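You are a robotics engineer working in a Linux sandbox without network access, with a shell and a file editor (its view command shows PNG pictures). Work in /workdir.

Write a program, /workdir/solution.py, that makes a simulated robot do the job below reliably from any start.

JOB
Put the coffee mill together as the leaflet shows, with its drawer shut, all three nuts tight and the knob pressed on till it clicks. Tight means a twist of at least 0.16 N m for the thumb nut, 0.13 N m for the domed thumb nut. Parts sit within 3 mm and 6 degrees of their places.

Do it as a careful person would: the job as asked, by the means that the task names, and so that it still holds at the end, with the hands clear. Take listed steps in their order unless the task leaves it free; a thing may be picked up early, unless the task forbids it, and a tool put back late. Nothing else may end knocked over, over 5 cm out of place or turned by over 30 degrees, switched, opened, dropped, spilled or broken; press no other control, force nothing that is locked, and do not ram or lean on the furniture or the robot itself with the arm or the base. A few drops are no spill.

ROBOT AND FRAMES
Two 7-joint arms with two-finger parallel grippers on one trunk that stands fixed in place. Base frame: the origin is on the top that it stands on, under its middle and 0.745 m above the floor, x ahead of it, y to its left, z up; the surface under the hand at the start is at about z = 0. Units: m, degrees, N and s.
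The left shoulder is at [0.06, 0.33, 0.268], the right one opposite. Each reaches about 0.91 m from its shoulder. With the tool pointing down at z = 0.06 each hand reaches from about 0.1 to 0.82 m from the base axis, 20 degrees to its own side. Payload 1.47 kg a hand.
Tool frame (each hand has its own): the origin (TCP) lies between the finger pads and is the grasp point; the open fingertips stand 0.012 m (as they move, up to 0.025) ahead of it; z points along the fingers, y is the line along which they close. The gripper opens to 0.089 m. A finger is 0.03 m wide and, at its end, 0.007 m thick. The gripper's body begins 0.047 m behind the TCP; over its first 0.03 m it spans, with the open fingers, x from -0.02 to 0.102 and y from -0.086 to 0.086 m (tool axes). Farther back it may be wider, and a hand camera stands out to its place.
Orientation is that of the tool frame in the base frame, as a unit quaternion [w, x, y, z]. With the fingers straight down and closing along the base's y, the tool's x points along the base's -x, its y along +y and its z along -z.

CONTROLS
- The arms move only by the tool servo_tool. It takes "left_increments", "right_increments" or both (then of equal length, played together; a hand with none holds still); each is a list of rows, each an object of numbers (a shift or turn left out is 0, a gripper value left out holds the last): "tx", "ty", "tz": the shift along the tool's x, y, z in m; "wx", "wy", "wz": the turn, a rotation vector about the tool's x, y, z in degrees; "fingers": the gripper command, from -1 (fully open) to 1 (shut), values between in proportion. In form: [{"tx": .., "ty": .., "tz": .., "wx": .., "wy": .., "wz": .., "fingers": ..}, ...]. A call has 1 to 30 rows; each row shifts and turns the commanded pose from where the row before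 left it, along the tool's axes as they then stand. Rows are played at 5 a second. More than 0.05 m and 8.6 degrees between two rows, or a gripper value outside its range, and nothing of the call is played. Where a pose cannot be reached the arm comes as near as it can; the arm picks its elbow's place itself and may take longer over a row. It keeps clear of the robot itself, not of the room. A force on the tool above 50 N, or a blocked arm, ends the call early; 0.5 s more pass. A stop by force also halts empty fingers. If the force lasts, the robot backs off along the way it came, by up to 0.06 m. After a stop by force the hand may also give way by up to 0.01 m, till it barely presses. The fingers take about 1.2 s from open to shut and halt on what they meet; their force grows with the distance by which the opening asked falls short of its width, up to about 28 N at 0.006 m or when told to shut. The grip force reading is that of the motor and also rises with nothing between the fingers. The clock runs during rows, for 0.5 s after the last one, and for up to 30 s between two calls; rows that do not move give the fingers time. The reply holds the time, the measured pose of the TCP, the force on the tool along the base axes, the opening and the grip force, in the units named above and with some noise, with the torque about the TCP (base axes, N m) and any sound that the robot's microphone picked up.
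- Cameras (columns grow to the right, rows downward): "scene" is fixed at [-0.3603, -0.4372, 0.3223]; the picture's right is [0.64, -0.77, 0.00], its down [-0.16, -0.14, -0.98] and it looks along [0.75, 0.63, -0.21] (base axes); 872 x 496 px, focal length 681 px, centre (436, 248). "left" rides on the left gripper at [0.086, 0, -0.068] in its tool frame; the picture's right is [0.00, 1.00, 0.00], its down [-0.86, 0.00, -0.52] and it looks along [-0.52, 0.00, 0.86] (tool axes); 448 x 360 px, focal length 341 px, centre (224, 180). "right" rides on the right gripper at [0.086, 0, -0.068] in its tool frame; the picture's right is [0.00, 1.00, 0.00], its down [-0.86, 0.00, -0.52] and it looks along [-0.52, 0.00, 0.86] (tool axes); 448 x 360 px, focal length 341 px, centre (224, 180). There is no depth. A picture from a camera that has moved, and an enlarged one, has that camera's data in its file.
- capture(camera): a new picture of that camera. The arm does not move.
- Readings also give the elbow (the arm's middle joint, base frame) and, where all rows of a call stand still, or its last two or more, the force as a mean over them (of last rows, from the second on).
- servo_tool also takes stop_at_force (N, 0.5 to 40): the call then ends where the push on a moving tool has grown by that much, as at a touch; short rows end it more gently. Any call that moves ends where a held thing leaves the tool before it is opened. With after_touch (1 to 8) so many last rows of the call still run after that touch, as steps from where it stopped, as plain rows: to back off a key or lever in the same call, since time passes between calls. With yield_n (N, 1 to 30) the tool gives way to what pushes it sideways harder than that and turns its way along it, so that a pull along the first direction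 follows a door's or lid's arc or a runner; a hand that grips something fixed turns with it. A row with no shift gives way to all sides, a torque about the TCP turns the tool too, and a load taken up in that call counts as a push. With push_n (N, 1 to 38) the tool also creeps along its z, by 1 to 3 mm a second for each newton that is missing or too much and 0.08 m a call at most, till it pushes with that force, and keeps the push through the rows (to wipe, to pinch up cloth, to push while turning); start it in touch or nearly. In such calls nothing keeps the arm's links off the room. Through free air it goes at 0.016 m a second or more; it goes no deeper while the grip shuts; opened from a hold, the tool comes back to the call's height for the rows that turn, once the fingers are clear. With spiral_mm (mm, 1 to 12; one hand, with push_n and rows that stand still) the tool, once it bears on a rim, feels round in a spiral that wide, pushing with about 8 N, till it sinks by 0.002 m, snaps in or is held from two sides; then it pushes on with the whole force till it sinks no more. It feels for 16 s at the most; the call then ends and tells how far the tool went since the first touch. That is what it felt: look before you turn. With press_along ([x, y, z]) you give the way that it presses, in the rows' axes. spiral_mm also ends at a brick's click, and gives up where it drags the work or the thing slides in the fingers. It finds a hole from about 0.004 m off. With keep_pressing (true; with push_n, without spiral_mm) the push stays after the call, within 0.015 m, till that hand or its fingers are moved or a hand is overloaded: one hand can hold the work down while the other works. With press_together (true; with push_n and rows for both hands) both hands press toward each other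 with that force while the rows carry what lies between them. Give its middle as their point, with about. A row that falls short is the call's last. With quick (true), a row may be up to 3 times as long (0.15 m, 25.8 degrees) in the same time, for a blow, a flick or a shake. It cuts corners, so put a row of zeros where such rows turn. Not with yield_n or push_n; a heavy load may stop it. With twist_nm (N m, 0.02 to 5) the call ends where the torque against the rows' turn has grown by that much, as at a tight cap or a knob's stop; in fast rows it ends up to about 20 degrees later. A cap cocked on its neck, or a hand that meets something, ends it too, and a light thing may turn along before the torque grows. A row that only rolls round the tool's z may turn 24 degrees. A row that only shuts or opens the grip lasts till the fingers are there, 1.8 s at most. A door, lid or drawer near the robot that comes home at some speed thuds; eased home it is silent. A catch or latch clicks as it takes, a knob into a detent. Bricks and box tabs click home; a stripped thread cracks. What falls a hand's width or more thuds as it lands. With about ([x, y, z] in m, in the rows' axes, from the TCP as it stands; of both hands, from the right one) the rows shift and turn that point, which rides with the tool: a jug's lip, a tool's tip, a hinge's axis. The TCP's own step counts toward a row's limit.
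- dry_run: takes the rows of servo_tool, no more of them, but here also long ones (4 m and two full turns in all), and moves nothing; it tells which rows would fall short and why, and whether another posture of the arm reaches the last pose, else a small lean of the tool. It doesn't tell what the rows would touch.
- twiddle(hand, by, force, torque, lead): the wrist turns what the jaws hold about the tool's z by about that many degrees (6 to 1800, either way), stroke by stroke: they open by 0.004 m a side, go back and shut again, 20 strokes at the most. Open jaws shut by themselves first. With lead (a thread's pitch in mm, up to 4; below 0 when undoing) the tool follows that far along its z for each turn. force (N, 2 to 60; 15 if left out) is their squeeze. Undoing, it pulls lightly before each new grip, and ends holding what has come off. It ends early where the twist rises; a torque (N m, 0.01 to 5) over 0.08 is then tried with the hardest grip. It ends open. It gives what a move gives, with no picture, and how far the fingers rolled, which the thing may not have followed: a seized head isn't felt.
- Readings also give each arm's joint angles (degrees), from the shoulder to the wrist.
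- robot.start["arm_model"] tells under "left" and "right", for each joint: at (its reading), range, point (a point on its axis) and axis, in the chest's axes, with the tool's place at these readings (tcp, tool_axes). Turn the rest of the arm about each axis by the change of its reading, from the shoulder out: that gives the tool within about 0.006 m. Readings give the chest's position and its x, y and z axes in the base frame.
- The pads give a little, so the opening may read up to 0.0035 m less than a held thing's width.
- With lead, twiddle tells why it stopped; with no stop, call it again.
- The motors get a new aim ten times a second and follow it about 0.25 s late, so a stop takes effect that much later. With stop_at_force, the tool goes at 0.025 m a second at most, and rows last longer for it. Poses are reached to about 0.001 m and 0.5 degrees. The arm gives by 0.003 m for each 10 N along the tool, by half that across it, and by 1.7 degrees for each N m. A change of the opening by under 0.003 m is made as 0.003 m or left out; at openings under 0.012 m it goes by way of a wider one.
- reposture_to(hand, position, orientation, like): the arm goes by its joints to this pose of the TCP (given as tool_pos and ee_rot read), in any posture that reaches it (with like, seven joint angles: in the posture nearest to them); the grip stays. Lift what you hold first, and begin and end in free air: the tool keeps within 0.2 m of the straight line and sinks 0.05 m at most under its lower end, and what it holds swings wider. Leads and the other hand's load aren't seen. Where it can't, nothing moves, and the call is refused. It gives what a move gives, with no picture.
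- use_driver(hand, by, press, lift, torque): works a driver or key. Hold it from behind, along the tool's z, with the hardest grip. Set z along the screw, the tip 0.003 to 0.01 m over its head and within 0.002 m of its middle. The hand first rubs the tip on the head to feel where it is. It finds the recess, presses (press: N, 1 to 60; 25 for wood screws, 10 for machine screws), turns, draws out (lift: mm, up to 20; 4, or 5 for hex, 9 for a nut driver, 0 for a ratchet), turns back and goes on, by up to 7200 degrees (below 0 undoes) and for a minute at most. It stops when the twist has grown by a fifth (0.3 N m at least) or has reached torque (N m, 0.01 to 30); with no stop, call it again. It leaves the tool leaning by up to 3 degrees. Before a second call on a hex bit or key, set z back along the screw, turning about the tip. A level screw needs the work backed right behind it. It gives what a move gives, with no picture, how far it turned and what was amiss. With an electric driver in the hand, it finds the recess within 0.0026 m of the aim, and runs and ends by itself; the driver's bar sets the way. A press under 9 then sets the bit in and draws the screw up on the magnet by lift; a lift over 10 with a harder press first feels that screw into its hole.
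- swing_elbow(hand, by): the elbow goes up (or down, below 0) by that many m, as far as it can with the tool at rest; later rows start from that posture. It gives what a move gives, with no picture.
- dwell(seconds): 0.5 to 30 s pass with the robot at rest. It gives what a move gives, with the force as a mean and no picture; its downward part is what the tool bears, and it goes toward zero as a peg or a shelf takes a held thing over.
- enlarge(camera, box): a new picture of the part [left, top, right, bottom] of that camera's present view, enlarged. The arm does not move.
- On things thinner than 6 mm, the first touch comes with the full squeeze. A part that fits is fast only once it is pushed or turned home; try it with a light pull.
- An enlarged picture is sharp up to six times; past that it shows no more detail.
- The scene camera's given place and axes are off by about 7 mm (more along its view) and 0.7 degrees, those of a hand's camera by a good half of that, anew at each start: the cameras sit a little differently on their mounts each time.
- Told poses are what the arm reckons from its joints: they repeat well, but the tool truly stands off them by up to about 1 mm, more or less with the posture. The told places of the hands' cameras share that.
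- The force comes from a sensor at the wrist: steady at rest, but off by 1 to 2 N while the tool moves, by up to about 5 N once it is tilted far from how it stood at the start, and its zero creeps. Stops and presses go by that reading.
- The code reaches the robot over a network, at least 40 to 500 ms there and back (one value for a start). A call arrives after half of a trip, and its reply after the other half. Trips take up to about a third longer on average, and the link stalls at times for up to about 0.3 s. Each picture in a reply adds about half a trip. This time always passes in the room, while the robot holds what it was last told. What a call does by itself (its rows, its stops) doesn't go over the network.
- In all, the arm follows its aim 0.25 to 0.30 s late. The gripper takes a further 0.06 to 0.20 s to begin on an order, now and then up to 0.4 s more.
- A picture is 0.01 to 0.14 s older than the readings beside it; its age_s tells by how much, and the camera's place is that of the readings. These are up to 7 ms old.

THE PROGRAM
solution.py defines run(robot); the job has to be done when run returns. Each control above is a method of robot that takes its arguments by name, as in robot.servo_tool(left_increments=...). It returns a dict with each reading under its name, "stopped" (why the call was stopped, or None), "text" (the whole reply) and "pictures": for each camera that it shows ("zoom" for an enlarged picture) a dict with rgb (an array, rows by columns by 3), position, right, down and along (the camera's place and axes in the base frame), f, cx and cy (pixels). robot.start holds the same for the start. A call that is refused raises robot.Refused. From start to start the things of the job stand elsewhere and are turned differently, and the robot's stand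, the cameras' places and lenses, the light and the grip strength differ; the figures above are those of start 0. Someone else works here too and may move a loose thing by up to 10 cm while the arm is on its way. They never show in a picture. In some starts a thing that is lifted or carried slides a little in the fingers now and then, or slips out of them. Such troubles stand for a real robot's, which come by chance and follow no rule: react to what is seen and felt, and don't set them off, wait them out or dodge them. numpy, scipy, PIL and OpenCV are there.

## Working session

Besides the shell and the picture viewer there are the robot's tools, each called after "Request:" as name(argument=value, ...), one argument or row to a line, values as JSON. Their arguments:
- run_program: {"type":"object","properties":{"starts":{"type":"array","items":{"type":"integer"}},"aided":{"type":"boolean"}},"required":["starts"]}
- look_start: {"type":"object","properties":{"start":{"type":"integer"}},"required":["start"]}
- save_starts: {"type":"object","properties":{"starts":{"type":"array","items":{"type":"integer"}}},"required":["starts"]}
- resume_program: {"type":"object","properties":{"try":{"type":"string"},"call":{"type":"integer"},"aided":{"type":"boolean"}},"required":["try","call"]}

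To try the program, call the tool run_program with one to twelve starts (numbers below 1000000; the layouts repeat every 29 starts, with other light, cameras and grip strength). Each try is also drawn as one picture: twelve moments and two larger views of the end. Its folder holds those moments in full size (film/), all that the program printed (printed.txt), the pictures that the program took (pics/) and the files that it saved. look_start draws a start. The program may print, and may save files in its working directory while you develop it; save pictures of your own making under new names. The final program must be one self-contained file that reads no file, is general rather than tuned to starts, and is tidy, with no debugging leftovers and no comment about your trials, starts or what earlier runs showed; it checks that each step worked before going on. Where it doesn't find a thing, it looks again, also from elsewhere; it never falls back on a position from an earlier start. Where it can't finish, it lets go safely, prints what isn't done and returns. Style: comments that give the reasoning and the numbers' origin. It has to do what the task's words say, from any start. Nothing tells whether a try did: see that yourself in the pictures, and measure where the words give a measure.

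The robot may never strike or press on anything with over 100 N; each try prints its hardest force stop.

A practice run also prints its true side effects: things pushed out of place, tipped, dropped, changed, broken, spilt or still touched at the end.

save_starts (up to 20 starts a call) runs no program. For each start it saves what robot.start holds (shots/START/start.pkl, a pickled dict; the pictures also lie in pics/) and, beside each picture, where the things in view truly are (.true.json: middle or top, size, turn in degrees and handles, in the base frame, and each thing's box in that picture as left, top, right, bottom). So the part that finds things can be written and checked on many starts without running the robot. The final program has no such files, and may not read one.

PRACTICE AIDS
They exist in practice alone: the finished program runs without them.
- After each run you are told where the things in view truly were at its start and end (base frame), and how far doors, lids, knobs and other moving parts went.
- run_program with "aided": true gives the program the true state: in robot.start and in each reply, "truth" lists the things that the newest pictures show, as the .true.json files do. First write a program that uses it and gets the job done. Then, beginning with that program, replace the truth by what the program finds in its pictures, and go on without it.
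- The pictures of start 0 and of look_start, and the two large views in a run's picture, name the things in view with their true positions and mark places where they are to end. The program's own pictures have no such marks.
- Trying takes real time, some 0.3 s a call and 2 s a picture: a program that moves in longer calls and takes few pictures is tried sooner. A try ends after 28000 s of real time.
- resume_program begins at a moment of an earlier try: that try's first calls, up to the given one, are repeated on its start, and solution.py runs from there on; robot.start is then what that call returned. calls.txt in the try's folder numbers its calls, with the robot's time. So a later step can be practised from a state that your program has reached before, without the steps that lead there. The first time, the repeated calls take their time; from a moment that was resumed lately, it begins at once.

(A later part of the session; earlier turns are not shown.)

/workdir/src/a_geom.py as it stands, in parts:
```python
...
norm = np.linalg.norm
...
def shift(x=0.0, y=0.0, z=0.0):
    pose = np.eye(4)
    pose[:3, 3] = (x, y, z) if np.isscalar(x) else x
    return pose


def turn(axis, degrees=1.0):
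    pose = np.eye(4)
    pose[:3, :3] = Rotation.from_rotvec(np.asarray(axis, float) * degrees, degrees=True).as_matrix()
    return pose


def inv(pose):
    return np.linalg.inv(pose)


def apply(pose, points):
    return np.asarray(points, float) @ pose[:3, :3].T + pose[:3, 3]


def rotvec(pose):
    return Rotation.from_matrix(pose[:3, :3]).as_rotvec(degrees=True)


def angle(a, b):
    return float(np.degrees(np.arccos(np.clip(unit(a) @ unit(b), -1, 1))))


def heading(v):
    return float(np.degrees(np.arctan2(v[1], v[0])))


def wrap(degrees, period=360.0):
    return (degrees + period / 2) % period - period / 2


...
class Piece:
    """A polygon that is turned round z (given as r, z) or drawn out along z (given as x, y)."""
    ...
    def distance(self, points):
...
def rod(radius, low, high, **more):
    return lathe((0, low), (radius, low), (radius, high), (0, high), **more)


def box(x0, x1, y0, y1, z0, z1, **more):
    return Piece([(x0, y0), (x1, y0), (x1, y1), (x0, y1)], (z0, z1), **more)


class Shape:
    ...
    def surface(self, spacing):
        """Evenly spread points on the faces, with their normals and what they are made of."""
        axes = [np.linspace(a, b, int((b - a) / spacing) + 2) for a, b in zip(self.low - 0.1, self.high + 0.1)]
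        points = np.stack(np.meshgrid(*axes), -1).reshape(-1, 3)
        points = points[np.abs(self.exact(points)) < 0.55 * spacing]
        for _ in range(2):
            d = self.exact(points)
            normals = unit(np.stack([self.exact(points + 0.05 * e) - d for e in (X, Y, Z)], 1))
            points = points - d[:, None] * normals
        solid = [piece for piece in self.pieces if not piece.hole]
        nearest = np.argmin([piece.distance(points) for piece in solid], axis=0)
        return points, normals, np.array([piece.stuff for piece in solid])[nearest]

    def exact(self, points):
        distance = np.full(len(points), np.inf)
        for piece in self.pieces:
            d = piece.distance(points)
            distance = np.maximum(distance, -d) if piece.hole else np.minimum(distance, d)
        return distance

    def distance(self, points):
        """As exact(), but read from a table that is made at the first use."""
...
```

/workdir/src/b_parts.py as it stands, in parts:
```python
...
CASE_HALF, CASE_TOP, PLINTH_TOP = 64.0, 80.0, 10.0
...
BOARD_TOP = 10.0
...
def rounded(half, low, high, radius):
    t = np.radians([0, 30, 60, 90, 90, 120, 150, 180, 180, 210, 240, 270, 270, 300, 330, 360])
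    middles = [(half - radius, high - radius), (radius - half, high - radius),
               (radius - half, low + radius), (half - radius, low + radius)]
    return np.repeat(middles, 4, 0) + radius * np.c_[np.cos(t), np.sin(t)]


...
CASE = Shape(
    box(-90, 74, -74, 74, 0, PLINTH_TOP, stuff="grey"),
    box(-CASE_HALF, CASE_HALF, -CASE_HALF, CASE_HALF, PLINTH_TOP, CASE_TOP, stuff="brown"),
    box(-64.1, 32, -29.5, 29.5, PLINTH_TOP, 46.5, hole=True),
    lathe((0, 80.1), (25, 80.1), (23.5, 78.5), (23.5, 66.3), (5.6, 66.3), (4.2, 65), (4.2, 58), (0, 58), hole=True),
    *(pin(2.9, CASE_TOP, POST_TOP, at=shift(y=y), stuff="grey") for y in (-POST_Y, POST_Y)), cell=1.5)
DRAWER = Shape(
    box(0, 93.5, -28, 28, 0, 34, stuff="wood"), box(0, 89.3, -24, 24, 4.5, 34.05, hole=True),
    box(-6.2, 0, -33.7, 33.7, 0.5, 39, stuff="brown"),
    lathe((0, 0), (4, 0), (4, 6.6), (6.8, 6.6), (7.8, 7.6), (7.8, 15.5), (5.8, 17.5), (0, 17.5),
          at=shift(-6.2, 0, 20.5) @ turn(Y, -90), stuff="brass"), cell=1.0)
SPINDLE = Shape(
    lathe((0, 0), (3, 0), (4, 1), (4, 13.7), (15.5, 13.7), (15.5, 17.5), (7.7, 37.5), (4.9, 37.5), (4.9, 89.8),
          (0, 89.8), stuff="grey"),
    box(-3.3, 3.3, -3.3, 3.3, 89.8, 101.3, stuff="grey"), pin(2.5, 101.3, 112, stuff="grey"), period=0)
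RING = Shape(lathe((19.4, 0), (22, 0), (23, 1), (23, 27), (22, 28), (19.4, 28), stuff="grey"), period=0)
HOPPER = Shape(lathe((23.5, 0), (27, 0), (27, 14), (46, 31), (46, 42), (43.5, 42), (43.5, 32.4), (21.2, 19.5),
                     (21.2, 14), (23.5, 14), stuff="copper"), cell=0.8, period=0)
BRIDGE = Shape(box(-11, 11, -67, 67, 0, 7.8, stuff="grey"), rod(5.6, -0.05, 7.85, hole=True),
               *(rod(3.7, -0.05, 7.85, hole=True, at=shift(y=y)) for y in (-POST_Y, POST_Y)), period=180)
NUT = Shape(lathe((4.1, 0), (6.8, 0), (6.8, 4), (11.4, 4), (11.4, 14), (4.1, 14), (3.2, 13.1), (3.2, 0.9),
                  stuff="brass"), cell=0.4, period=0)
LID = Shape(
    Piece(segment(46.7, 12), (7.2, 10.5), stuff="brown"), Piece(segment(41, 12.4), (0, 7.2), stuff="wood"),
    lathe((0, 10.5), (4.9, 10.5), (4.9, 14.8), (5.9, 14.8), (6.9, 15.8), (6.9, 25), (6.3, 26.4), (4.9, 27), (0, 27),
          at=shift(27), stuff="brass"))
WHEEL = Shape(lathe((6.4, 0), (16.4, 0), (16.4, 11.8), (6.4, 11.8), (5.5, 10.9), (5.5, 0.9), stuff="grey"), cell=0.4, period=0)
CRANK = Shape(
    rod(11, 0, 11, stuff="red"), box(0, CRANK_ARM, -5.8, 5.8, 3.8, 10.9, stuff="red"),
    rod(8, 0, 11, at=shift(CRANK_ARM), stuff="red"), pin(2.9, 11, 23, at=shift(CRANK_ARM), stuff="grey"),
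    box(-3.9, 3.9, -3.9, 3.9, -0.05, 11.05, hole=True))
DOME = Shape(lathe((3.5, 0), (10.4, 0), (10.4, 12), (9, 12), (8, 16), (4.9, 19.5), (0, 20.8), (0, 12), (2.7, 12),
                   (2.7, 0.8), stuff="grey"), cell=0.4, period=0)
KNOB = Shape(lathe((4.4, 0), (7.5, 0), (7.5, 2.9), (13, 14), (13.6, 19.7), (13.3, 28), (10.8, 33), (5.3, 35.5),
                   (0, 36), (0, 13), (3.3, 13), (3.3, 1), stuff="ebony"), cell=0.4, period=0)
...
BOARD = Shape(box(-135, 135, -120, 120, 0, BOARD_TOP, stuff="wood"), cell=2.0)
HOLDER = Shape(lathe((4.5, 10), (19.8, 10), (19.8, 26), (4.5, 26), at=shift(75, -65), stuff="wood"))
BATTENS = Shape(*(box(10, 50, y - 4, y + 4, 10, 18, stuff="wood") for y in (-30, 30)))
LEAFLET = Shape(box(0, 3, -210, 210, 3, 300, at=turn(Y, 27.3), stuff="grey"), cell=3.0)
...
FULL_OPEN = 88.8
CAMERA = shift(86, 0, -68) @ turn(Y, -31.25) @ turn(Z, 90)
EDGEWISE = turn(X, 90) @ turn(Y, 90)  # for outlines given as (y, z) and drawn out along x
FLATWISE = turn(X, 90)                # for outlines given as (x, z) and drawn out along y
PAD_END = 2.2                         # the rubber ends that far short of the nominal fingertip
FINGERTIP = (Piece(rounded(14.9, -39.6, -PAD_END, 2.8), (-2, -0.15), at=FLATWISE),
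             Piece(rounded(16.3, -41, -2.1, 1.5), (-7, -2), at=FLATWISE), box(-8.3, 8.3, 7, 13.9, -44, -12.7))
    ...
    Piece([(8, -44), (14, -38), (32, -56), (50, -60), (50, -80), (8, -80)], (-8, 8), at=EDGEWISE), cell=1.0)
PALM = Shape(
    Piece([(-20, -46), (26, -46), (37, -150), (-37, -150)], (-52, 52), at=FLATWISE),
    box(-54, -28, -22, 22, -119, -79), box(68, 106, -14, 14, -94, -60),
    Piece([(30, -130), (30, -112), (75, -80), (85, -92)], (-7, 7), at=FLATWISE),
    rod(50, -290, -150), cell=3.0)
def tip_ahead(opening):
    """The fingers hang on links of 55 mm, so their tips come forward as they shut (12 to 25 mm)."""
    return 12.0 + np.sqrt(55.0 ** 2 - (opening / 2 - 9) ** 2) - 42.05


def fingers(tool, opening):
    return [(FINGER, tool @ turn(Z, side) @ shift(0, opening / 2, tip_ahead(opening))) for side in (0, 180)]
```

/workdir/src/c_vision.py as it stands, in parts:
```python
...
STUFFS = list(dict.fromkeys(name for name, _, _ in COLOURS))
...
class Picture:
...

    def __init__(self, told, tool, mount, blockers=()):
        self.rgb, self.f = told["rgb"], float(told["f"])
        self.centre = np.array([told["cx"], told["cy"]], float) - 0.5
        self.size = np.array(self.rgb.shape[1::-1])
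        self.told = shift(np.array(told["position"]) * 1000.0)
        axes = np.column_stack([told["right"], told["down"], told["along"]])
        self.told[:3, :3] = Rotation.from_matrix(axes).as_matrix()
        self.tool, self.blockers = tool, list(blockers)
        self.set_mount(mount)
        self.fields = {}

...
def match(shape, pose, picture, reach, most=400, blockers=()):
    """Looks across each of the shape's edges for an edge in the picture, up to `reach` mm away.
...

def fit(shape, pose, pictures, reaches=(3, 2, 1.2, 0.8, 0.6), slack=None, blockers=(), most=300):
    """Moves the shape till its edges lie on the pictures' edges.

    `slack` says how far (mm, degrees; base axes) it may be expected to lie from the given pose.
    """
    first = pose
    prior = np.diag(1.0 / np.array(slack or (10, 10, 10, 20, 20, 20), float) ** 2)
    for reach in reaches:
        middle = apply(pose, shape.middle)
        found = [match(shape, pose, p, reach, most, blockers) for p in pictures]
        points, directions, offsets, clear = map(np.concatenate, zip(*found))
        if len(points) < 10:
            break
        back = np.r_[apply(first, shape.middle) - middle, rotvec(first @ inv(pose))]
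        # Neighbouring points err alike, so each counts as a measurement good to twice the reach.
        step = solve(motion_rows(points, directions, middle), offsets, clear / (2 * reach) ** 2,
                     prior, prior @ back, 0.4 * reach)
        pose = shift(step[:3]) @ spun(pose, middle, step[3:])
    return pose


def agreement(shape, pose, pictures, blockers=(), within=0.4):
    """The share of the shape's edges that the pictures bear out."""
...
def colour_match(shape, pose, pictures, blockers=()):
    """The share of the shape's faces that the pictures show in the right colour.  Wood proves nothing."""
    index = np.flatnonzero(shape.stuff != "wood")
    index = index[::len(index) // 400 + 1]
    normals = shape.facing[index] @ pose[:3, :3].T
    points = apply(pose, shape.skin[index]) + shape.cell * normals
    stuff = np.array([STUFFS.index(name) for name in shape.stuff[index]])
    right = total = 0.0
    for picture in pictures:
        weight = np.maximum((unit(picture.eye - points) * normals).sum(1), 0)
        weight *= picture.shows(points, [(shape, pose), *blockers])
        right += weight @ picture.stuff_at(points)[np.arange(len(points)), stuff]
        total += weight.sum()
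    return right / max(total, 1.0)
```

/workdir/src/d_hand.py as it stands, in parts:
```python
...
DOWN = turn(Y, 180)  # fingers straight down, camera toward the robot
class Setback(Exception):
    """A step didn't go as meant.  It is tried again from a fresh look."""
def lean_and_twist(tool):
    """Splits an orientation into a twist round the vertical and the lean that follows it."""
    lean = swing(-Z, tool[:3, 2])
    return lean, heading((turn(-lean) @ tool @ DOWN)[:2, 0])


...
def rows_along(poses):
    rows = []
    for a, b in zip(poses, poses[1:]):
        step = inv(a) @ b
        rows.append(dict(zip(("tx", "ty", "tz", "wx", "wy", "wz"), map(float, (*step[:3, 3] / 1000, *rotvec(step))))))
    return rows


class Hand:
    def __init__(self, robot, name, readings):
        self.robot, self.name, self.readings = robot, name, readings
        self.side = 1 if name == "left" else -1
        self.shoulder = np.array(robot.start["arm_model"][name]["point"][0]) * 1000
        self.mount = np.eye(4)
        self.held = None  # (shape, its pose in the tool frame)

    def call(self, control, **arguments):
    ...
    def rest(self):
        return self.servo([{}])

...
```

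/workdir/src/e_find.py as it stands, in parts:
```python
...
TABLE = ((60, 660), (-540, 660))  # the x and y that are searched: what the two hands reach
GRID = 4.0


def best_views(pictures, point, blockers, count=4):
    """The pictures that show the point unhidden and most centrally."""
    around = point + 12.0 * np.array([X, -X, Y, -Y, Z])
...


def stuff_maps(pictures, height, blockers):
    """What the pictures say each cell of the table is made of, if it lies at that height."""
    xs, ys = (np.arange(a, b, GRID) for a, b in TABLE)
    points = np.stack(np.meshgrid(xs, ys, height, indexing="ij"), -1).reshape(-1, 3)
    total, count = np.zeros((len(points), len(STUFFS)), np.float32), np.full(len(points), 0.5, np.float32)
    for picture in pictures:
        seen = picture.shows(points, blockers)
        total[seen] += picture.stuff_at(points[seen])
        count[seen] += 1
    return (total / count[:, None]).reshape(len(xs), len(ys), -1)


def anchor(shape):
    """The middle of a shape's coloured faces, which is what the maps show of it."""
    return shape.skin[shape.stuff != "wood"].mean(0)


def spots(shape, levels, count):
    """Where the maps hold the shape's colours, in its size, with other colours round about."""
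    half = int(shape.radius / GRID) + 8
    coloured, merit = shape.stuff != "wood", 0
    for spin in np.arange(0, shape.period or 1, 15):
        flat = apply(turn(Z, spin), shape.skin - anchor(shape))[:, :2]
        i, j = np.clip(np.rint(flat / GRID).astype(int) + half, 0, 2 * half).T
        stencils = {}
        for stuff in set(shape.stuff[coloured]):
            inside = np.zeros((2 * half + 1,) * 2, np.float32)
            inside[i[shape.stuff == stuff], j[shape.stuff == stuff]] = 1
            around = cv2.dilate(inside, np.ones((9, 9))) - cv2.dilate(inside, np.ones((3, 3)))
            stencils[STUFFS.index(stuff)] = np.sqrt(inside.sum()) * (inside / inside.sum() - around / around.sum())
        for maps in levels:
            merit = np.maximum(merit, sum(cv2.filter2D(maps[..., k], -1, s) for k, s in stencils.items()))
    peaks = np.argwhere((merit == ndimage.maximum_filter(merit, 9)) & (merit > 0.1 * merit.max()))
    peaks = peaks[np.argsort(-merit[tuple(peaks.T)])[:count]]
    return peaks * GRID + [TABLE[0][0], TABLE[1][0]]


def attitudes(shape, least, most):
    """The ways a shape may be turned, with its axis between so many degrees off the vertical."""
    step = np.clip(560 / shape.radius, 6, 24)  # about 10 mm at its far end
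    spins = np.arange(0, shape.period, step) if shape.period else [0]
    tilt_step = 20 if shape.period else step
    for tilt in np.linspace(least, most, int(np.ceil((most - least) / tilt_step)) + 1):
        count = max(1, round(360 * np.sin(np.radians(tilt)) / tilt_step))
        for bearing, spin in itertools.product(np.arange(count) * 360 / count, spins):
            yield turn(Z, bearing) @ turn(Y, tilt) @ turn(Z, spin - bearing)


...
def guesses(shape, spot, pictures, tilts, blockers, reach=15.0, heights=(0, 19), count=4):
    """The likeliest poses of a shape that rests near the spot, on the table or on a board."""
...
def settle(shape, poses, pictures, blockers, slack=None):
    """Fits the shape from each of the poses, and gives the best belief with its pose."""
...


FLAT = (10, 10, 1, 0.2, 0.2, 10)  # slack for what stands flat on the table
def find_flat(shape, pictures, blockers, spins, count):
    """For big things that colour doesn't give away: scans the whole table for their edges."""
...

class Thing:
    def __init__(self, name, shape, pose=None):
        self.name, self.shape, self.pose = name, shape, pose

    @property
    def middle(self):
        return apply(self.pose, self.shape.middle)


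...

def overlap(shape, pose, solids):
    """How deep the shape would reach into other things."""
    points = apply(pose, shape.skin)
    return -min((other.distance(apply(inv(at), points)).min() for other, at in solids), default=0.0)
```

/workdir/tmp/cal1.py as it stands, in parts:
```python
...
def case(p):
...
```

```bash
cd /workdir
python3 - <<'E'
s=open('/workdir/src/a_geom.py').read()
s=s.replace('''        points = points[np.abs(self.exact(points)) < 0.55 * spacing]
''','''        points = points[np.abs(self.exact(points)) < 0.55 * spacing]
        points = np.random.default_rng(0).permutation(points)  # so that any part of the list is a fair sample
''')
s+='''

def gap(points, solids, most=20.0):
    """How far the points keep from the table and from the solids (shape, pose), up to `most`."""
    least = min(most, points[:, 2].min())
    low, high = points.min(0), points.max(0)
    for shape, pose in solids:
        middle = apply(pose, shape.middle)
        if least < 0 or norm(middle - np.clip(middle, low, high)) > shape.radius + least:
            continue
        local = (points - pose[:3, 3]) @ pose[:3, :3]
        local = local[(np.abs(local - shape.middle) < shape.high - shape.middle + least).all(1)]
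        if len(local):
            rough = shape.distance(local)
            if rough.min() < least + shape.cell:
                least = min(least, shape.exact(local[np.argsort(rough)[:60]]).min())
    return least
'''
open('/workdir/src/a_geom.py','w').write(s)

s=open('/workdir/src/b_parts.py').read()
a=s.index('FINGERTIP ='); b=s.index('PALM = Shape(')
s=s[:a]+'''BACKING = box(-8.3, 8.3, 7, 13.9, -44, -12.7)
TIP = Shape(Piece(rounded(14.9, -39.6, -PAD_END, 2.8), (-2, -0.15), at=FLATWISE),
            Piece(rounded(16.3, -41, -2.1, 1.5), (-7, -2), at=FLATWISE), BACKING, cell=0.6)
FINGER = Shape(
    Piece(rounded(16, -41, 0, 2), (-7, 0), at=FLATWISE), BACKING, box(-13, 13, 4, 17, -58, -39),
    Piece([(8, -44), (14, -38), (32, -56), (50, -60), (50, -80), (8, -80)], (-8, 8), at=EDGEWISE), cell=1.0)
'''+s[b:]
s+='''

@functools.lru_cache(maxsize=64)
def hull(opening):
    """Points on the hand.  The palm is known less well than the fingers, so it is taken 3 mm larger."""
    finger = np.vstack([FINGER.points[::2], FINGER.skin[::3]])
    palm = np.vstack([PALM.skin + 3 * PALM.facing, PALM.points[::2] + 3 * PALM.outward[::2]])
    return np.vstack([palm, *(apply(pose, finger) for _, pose in fingers(np.eye(4), opening))])


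# The robot's own foot plate, mast and arm bases.
FOOT = Shape(box(-60, 100, -45, 45, 0, 100), rod(40, 0, 420), cell=4.0)
ARM_BASE = Shape(rod(66, 0, 330), cell=4.0)
'''
open('/workdir/src/b_parts.py','w').write(s)
s=open('/workdir/src/a_geom.py').read(); open('/workdir/src/a_geom.py','w').write('import functools\n'+s)

s=open('/workdir/src/c_vision.py').read()
s=s.replace('''    index = np.flatnonzero(shape.stuff != "wood")
    index = index[::len(index) // 400 + 1]
''','''    index = np.flatnonzero(shape.stuff != "wood")[:400]
''')
s=s.replace('''def __init__(self, told, tool, mount, blockers=()):
        self.rgb, self.f = told["rgb"], float(told["f"])''','''def __init__(self, told, tool, mount, blockers=(), wood=None):
        self.rgb, self.f, self.wood = told["rgb"], float(told["f"]), wood''')
s=s.replace('''def fit(shape, pose, pictures, reaches=(3, 2, 1.2, 0.8, 0.6), slack=None, blockers=(), most=300):''','''def fit(shape, pose, pictures, reaches=(3, 2, 1.2, 0.8, 0.6), slack=None, blockers=(), axes=np.eye(3)):''')
s=s.replace('(mm, degrees; base axes) it may be expected','(mm and degrees, in `axes`) it may be expected')
s=s.replace('''    prior = np.diag(1.0 / np.array(slack or (10, 10, 10, 20, 20, 20), float) ** 2)
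''','''    scaled = np.kron(np.eye(2), axes) / np.array(slack or (10, 10, 10, 20, 20, 20), float)
    prior = scaled @ scaled.T
''').replace('match(shape, pose, p, reach, most, blockers) for p','match(shape, pose, p, reach, 300, blockers) for p')
open('/workdir/src/c_vision.py','w').write(s)

s=open('/workdir/src/d_hand.py').read()
a=s.index('class Hand:')
s=s[:a]+'''def between(a, b, step):
    """Poses from a to b, at most `step` mm apart, in a's orientation."""
    far = b[:3, 3] - a[:3, 3]
    return [shift(t * far) @ a for t in np.linspace(0, 1, int(norm(far) / step) + 2)]


def apart(a, b):
    """How far two poses are from each other, in mm and in degrees."""
    return float(norm(a[:3, 3] - b[:3, 3])), float(norm(rotvec(a @ inv(b))))


class Hand:
    WRIST = (0, 0, -247)  # where the forearm comes to the tool's axis

    def __init__(self, robot, name, readings):
        self.robot, self.name, self.readings = robot, name, readings
        self.side = 1 if name == "left" else -1
        self.shoulder = 1000 * np.add(robot.start["arm_model"][name]["point"][0], robot.start["chest position"])
        self.parking = shift(320, 450 * self.side, 330) @ turn(Z, 70 * self.side) @ DOWN
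        self.mount, self.wood = np.eye(4), None
        self.part, self.hold = None, None  # what it holds, and that part's pose in the tool frame

    def call(self, control, **arguments):
        reply = getattr(self.robot, control)(**arguments)
        self.readings.update(reply)
        if self.part:
            self.part.pose = self.pose @ self.hold
        return reply

    def read(self, what):
        return np.array(self.readings[f"{self.name}_{what}"], float)

    @property
    def pose(self):
        pose = shift(self.read("tool_pos") * 1000)
        pose[:3, :3] = Rotation.from_quat(np.roll(self.read("ee_rot"), -1)).as_matrix()
        return pose

    @property
    def opening(self):
        return float(np.clip(self.read("gripper_width") * 1000, 0, FULL_OPEN))

    def points(self):
        """Points on the hand and on what it holds, in the tool frame."""
        load = [apply(self.hold, self.part.shape.skin[:700])] if self.part else []
        return np.vstack([hull(round(self.opening)), *load])

    def bearing_to(self, tool):
        return heading(apply(tool, self.WRIST) - self.shoulder)

    def roll(self, tool):
        """About where the last joint stands for this pose.  It ends where the camera faces the shoulder."""
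        return wrap(lean_and_twist(tool)[1] - self.bearing_to(tool) - 180)

    def stretch(self, tool):
        return norm(apply(tool, self.WRIST) - self.shoulder)

    def strain(self, tool):
        """How awkward a pose is.  The elbow is fully bent at a stretch of 166 mm and straight near 710."""
        stretch, tilt = self.stretch(tool), angle(tool[:3, 2], -Z)
        if not 205 < stretch < 690 or tilt > 82 or norm(apply(tool, self.WRIST)[:2] - self.shoulder[:2]) < 150:
            return np.inf
        over = np.array([(265 - stretch) / 35, (stretch - 600) / 40, (abs(self.roll(tool)) - 110) / 30, tilt / 40])
        return float((np.maximum(over, 0) ** 2).sum())

    def way(self, goals, step=40.0, degrees=8.0):
        """Poses along straight lines through the goals, twisting the way round that the wrist allows."""
        poses = [self.pose]
        joint = self.side * self.read("joint angles")[6]
        roll = joint + wrap(self.roll(poses[0]) - joint)
        for goal in goals:
            start = poses[-1]
            # The elbow lends the wrist some 15 degrees more, which can save a full turn.
            end = roll + wrap(self.roll(goal) - roll)
            end = end if abs(end) < max(190, abs(roll) + 5) else self.roll(goal)
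            (lean, twist), (end_lean, _) = lean_and_twist(start), lean_and_twist(goal)
            by = end - roll + wrap(self.bearing_to(goal) - self.bearing_to(start))
            far = goal[:3, 3] - start[:3, 3]
            count = int(max(norm(far) / step, np.hypot(by, norm(end_lean - lean)) * 1.05 / degrees)) + 1
            for t in np.arange(1, count + 1) / count:
                poses.append(shift(start[:3, 3] + t * far) @ turn(lean + t * (end_lean - lean))
                             @ turn(Z, twist + t * by) @ DOWN)
            roll = end
        return poses

    def reaches(self, goals):
        rows = rows_along(self.way(goals, 400.0, 60.0))
        try:
            reply = self.robot.dry_run(**{f"{self.name}_increments": rows})
        except self.robot.Refused:
            return False
        return "fall short" not in reply["text"]

    def servo(self, rows, **options):
        for first in range(0, len(rows), 30):
            reply = self.call("servo_tool", **{f"{self.name}_increments": rows[first:first + 30]}, **options)
            if reply["stopped"]:
                break
        return reply

    def move(self, *goals, step=40.0):
        """Goes through the goals, with two still rows at the end for the arm to catch up."""
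        reply = self.servo(rows_along(self.way(goals, step)) + [{}, {}])
        if reply["stopped"] or apart(self.pose, goals[-1])[0] > 12:
            raise Setback(f"the {self.name} arm didn't get there ({reply['stopped']})")

    def align(self, goal, within=0.3):
        """A move ends up to 1 mm off, but the readings tell by how much, so that is made up for."""
        for _ in range(4):
            far, turned = apart(self.pose, goal)
            if far < within and turned < 0.4:
                break
            self.move(goal, step=15.0)

    def feel(self, goal, force=5.0, step=4.0):
        """Goes toward the goal till something is in the way.  Tells whether it was."""
        return bool(self.servo(rows_along(self.way([goal], step, 3.0)), stop_at_force=force)["stopped"])

    def open_to(self, opening):
        self.servo([{"fingers": float(np.clip(1 - 2 * opening / FULL_OPEN, -1, 1))}])

    def look(self, target=None, radius=None):
        """A picture from where the hand is: the whole view, or enlarged to `radius` round `target`."""
        tool = self.pose
        if target is None:
            told = self.robot.capture(camera=self.name)["pictures"][self.name]
        else:
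            wide = self.robot.start["pictures"][self.name]
            size = np.array(wide["rgb"].shape[1::-1])
            p = apply(inv(tool @ CAMERA @ self.mount), target)
            # Enlarging gains nothing beyond six times.
            half = np.clip(wide["f"] * radius / p[2] / size[1], 1 / 12, 1 / 2) * size
            centre = np.clip(p[:2] / p[2] * wide["f"] + (wide["cx"], wide["cy"]), half, size - half)
            corners = [int(round(c)) for c in (*(centre - half), *(centre + half))]
            told = self.robot.enlarge(camera=self.name, box=corners)["pictures"]["zoom"]
        return Picture(told, tool, self.mount, fingers(tool, self.opening), self.wood)
'''
open('/workdir/src/d_hand.py','w').write(s)

s=open('/workdir/src/e_find.py').read()
a=s.index('def spots('); b=s.index('def attitudes')
s=s[:a]+'''def spots(shape, levels, count):
    """Where the maps hold the shape's colours, in its size, with other colours round about."""
    half = int(shape.radius / GRID) + 8
    coloured, merit = shape.stuff != "wood", 0
    for spin in np.arange(0, shape.period or 1, 15):
        flat = apply(turn(Z, spin), shape.skin - anchor(shape))[:, :2]
        i, j = np.clip(np.rint(flat / GRID).astype(int) + half, 0, 2 * half).T
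        stencils = {}
        for stuff in set(shape.stuff[coloured]):
            inside = np.zeros((2 * half + 1,) * 2, np.float32)
            inside[i[shape.stuff == stuff], j[shape.stuff == stuff]] = 1
            around = cv2.dilate(inside, np.ones((9, 9))) - cv2.dilate(inside, np.ones((3, 3)))
            stencils[STUFFS.index(stuff)] = np.sqrt(inside.sum()) * (inside / inside.sum() - around / around.sum())
        for maps in levels:
            merit = np.maximum(merit, sum(cv2.filter2D(maps[..., k], -1, s) for k, s in stencils.items()))
    # Parts lie on wood, so a spot amid cloth or beyond the table's edge counts for less.
    nearby = cv2.blur(levels[0], (2 * half + 5,) * 2)
    merit = merit * (nearby[..., 0] + 0.02) / (nearby.sum(-1) + 0.02)
    peaks = np.argwhere((merit == ndimage.maximum_filter(merit, 9)) & (merit > 0.1 * merit.max()))
    peaks = peaks[np.argsort(-merit[tuple(peaks.T)])[:count]]
    return peaks * GRID + [TABLE[0][0], TABLE[1][0]]


'''+s[b:]
s=s.replace('''def stuff_maps(pictures, height, blockers):
    """What the pictures say each cell of the table is made of, if it lies at that height."""
    xs, ys = (np.arange(a, b, GRID) for a, b in TABLE)
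    points = np.stack(np.meshgrid(xs, ys, height, indexing="ij"), -1).reshape(-1, 3)
''','''def stuff_maps(pictures, height, blockers):
    """What the pictures say each cell of the table is made of, if it lies at that height."""
    points = (CELLS + height * Z).reshape(-1, 3)
''').replace('.reshape(len(xs), len(ys), -1)','.reshape(*CELLS.shape[:2], -1)')
s=s.replace('GRID = 4.0\n','''GRID = 4.0
CELLS = np.stack(np.meshgrid(*(np.arange(a, b, GRID) for a, b in TABLE), 0, indexing="ij"), -1)[:, :, 0]
''')
a=s.index('class Thing:')
s=s[:a]+'''def overlap(shape, pose, solids):
    """How deep the shape would reach into other things."""
    points = apply(pose, shape.skin)
    return -min((other.distance(apply(inv(at), points)).min() for other, at in solids), default=0.0)


def recognise(shape, spot, pictures, tilts, blockers, heights=(0, 19)):
    """The belief in the shape's best pose near that spot, and that pose."""
    if not pictures:
        return 0.0, None
    reach = 15 if shape.radius < 50 else 22
    sure, pose = settle(shape, guesses(shape, spot, pictures, tilts, blockers, reach, heights), pictures, blockers)
    return (sure if overlap(shape, pose, blockers) < 4 else 0.0), pose


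def footprint(shape, pose, margin):
    """The cells of the table that a thing covers."""
    cells = np.rint((apply(pose, shape.skin)[:, :2] - CELLS[0, 0, :2]) / GRID).astype(int)
    cells = cells[((cells >= 0) & (cells < CELLS.shape[:2])).all(1)]
    free = np.ones(CELLS.shape[:2], np.uint8)
    free[tuple(cells.T)] = 0
    return cv2.distanceTransform(free, cv2.DIST_L2, 3) * GRID <= margin


class Thing:
    def __init__(self, name, shape, pose=None, sites=()):
        self.name, self.shape, self.pose, self.sites = name, shape, pose, sites
        self.fitted = False  # whether it is in the mill

    @property
    def middle(self):
        return apply(self.pose, self.shape.middle)


class Scene:
    """What is known to stand where."""

    SURE = 0.55  # in close pictures, true poses get 0.6 to 0.9, and a wrong shape hardly 0.5

    def __init__(self, parts, shoulders):
        self.case, self.leaflet = Thing("case", CASE), Thing("leaflet", LEAFLET)
        self.parts, self.boards = parts, []
        self.fixtures = [Thing("robot", FOOT, np.eye(4))] + [Thing("robot", ARM_BASE, shift(*s[:2])) for s in shoulders]
        self.bare = np.zeros(CELLS.shape[:2], bool)

    def blockers(self, *but):
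        things = (self.case, self.leaflet, *self.fixtures, *self.parts)
        return [(t.shape, t.pose) for t in things if t.pose is not None and t not in but]

    def solids(self, *but):
        return self.blockers(*but) + [(t.shape, t.pose) for t in self.boards]

    @property
    def mill(self):
        return [self.case] + [part for part in self.parts if part.fitted]

    def move_mill(self, pose):
        for part in self.mill[1:]:
            part.pose = pose @ inv(self.case.pose) @ part.pose
        self.case.pose = pose

    def find_case(self, pictures):
        best = (0.35, None)
        for spot in spots(CASE, [stuff_maps(pictures, CASE_TOP, ())], 4):
            views = best_views(pictures, np.r_[spot, CASE_TOP], (), 5)
            if views and best[0] < self.SURE:
                poses = guesses(CASE, spot, views, (0, 0), (), 28, (0, 0), 8)
                best = max(best, settle(CASE, poses, views, (), FLAT), key=lambda f: f[0])
        if best[1] is not None:
            self.move_mill(best[1])
        return best[1] is not None

    def find_surroundings(self, pictures):
        blockers = self.blockers(self.leaflet)
        poses = find_flat(LEAFLET, pictures, blockers, range(-24, 25, 3), 4)
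        sure, pose = settle(LEAFLET, poses, pictures, blockers, FLAT)
        self.leaflet.pose = pose if sure > 0.3 else self.leaflet.pose
        blockers, self.boards = self.blockers(), []
        wood = stuff_maps(pictures, BOARD_TOP, ())[..., 0]
        for pose in find_flat(BOARD, pictures, blockers, range(-90, 90, 6), 6):
            alone = all(norm(pose[:2, 3] - board.pose[:2, 3]) > 235 for board in self.boards)
            wooden = wood[footprint(BOARD, pose, 4)].sum() * GRID ** 2 > 0.45 * 270 * 240
            if alone and wooden and agreement(BOARD, pose, pictures, blockers, 1.0) > 0.35:
                # What stands on a board tells which of the two it is, and which way round.
                kinds = [(top, pose @ turn(Z, spin)) for top in (HOLDER, BATTENS) for spin in (0, 180)]
                top, pose = max(kinds, key=lambda kind: agreement(*kind, pictures, blockers, 1.5))
                self.boards += [Thing("board", BOARD, pose), Thing("stand", top, pose)]

    def find_parts(self, pictures, look_closer):
        """Looks for the parts whose places aren't known.

        What stands upright and plain to see is taken first, which leaves few spots for the rest.
        """
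        levels = [stuff_maps(pictures, height, self.blockers()) for height in (8, 20, 32)]

        def account_for(shape, pose):
            for maps in levels:
                maps[footprint(shape, pose, 8)] = 0

        for blocker in self.blockers():
            account_for(*blocker)
        for tilts, count in (((0, 0), 3), ((0, 40), 5), ((50, 180), 3)):
            for part in sorted((p for p in self.parts if p.pose is None), key=lambda p: -p.shape.radius):
                shape = part.shape
                # A round part has few ways to lie, so all of them are tried early.
                ways = (0, 180) if not shape.period and (shape.radius < 30 or tilts[1]) else tilts
                for spot in spots(shape, levels, count):
                    blockers, point = self.blockers(), np.r_[spot, 15]
                    if not tilts[1]:
                        sure, pose = recognise(shape, spot, best_views(pictures, point, blockers), ways, blockers)
                        if sure < 0.5:
                            continue
                        point = apply(pose, shape.middle)
                    sure, pose = recognise(shape, spot, look_closer(point, shape.radius + 14), ways, blockers)
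                    trace("candidate", part.name, spot, ways, round(sure, 2))
                    if sure > self.SURE:
                        part.pose = pose
                        account_for(shape, pose)
                        break
        self.levels = levels
'''
open('/workdir/src/e_find.py','w').write(s)
E
cat > src/f_grip.py <<'E'
# ---------------------------------------------------------------------------------------------
# Choosing a grip that suits both where a part lies and where it is to go.
# ---------------------------------------------------------------------------------------------
class Site:
    """Where pads can bear on a part: along a line `band` long, on two sides `width` apart.

    The pose lies midway, with y across the pads and z along the line, down through the part.
    """

    def __init__(self, at, width, band, cost=0.0):
        self.pose, self.width, self.band, self.cost = at @ DOWN, width, band, cost

    def grips(self, lean):
        """Tool poses in the part's frame, with their costs.  Deep and central grips hold best."""
        line = np.linspace(-0.5, 0.5, 21) * self.band
        across, along = line * np.sin(np.radians(lean)), line * np.cos(np.radians(lean))
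        for x, depth in itertools.product((0, -6, 6, -10, 10), (3.5, 5, 6.5, 8.5, 11, 15, 20)):
            covered = self.band * np.mean((np.abs(x - across) < 14) & (depth - along > PAD_END))
            if covered > min(4.0, 0.55 * self.band):
                cost = 2 * max(0.0, 1 - covered / min(self.band, 16)) + 0.5 * (x / 10) ** 2 + (3 / depth) ** 2
                yield self.cost + cost, self.pose @ turn(Y, lean) @ shift(-x, 0, depth - tip_ahead(self.width))


def sites_round(radius, low, high, at=np.eye(4), cost=0.0):
    return [Site(at @ turn(Z, spin) @ shift(z=(low + high) / 2), 2 * radius, high - low, cost)
            for spin in range(0, 360, 15)]


def sites_across(at, width, band, cost=0.0):
    return [Site(at @ turn(Z, spin), width, band, cost) for spin in (0, 180)]


class Seat:
    """Where a part is to go: poses that are all as good, and the way in as shifts from them.

    The part is looked at in the first place on that way, and starts to feel its way from the last.
    """

    def __init__(self, poses, way, screwed=False):
        self.poses, self.way, self.screwed = poses, [shift(step) for step in np.array(way, float)], screwed


def any_way_round(pose):
    return [pose @ turn(Z, spin) for spin in range(0, 360, 15)]


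Plan = collections.namedtuple("Plan", "cost hand grip width spread place")
STAND_OFF = 45.0  # the hand comes in along its fingers from that far back


def tightness(least):
    """The cost of passing that near to something.  Things are located to about 0.5 mm."""
    return np.inf if least < 1.0 else (max(0.0, 4.5 - least) / 2.5) ** 2


def room_to_grip(tool, width, own, solids):
    """The cost, and how much wider than the part the fingers should be as they come or go."""
    shut = apply(tool, hull(round(width + 2)))
    cost = tightness(gap(shut, solids, 5))
    if cost == np.inf or gap(shut, [own], 5) < 0.3:
        return np.inf, 0
    choices = []
    for spread, penalty in ((14, 0.0), (8, 0.4)):
        points = hull(round(min(width + spread, FULL_OPEN)))
        sweep = np.vstack([apply(tool @ shift(z=-back), points) for back in (0, 6, 14, 26, STAND_OFF)])
        choices.append((max(cost, tightness(gap(sweep, solids + [own], 5))) + penalty, spread))
        if choices[-1][0] <= cost + 0.4:
            break
    return min(choices)


def plans(scene, hands, part, seat):
    """Ways to take the part and bring it to the seat without letting go, the best first."""
    solids, pose = scene.solids(part), part.pose
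    loose = scene.blockers(part, *scene.mill)

    @functools.lru_cache(maxsize=None)
    def load_is_free(index):
        way = [seat.poses[index] @ step for step in (*seat.way, np.eye(4))]
        sweep = [apply(p, part.shape.skin[:700]) for a, b in zip(way, way[1:]) for p in between(a, b, 8)]
        return gap(np.vstack(sweep) + 2 * Z, loose) > 2

    known = {}

    def room_to_place(index, grip, width):
        place = seat.poses[index]
        key = (*np.round(place @ grip, 1).ravel(), width)
        if key not in known:
            known[key] = room_to_grip(place @ grip, width, (part.shape, place), solids)[0]
            if known[key] < np.inf:
                way = [place @ step @ grip for step in (*seat.way, np.eye(4))]
                sweep = [apply(p, hull(round(width))) for a, b in zip(way, way[1:]) for p in between(a, b, 12)]
                known[key] = max(known[key], tightness(gap(np.vstack(sweep), solids, 5)))
        return known[key] if load_is_free(index) else np.inf

    queue, order, strains = [], itertools.count(), {}
    for hand, site, lean in itertools.product(hands, part.sites, (0,) if seat.screwed else range(-165, 181, 15)):
        rough = site.pose @ turn(Y, lean) @ shift(z=-15)
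        if (pose @ rough)[2, 2] > -0.3 or (picking := hand.strain(pose @ rough)) == np.inf:
            continue
        placing = []
        for index, place in enumerate(seat.poses):
            key = (hand.name, *np.round(place @ rough, 1).ravel())
            if key not in strains:
                # Screwing takes room for the wrist to turn.
                strains[key] = hand.strain(place @ rough) + seat.screwed * (hand.roll(place @ rough) / 90) ** 2
            placing += [(strains[key], index)] * (strains[key] < np.inf)
        for cost, grip in site.grips(lean) if placing else ():
            if not seat.screwed or norm(grip[:2, 3]) < 0.1:
                placing.sort()
                heapq.heappush(queue, (cost + picking + placing[0][0], next(order), "pick", hand, grip, site.width,
                                       0, cost + picking, placing))
    # Room is costly to work out, so it is only added to whatever is cheapest so far.
    for _ in range(6000):
        if not queue:
            return
        total, _, stage, hand, grip, width, spread, cost, placing = heapq.heappop(queue)
        later = []
        if stage == "pick":
            room, spread = room_to_grip(pose @ grip, width, (part.shape, pose), solids)
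            later = [(total + room, "place", cost + room, placing)]
        elif stage == "place":
            later = [(total + room_to_place(placing[0][1], grip, width), "ready", cost, placing)]
            later += [(cost + placing[1][0], "place", cost, placing[1:])] if placing[1:] else []
        else:
            yield Plan(total, hand, grip, width, spread, seat.poses[placing[0][1]])
        for total, stage, cost, placing in later:
            if total < 25:
                heapq.heappush(queue, (total, next(order), stage, hand, grip, width, spread, cost, placing))


def kit():
    """The parts in the leaflet's order, each with the places where it can be gripped."""
    drawer = [s for x in (20, 30, 45) for s in sites_across(shift(x, 0, 24), 56, 18)]
    spindle = sites_round(4.9, 66, 88) + sites_round(4.9, 46, 68, cost=0.3)
    # The hopper is wider than the fingers open.  Flat pads on its curved wall stay 5.2 mm apart.
    rim = [s for spin in range(0, 360, 15) for s in sites_across(turn(Z, spin) @ shift(0, 43.4, 38), 5.2, 8)]
    return [
        Thing("drawer", DRAWER, sites=drawer),
        Thing("spindle", SPINDLE, sites=spindle),
        Thing("burr ring", RING, sites=sites_round(23, 17, 27)),
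        Thing("hopper", HOPPER, sites=rim),
        Thing("bridge bar", BRIDGE, sites=sites_across(shift(z=3.9) @ turn(Z, 90), 22, 7.8)),
        *(Thing("thumb nut", NUT, sites=sites_round(11.6, 4, 14)) for _ in range(2)),
        *(Thing("half lid", LID, sites=sites_round(6.9, 16, 25, shift(27))) for _ in range(2)),
        Thing("notched wheel", WHEEL, sites=sites_round(16.6, 0, 11.8)),
        Thing("crank", CRANK, sites=sites_across(shift(29, 0, 7.4), 11.6, 7)),
        Thing("domed nut", DOME, sites=sites_round(10.6, 0, 12)),
        Thing("knob", KNOB, sites=sites_round(13.4, 15, 28))]
E
sed -i '1s/.*/import collections\nimport functools\nimport heapq/' src/a_geom.py; head -8 src/a_geom.py
```

```text
import collections
import functools
import heapq
import itertools

import cv2
import numpy as np
from scipy import ndimage
```

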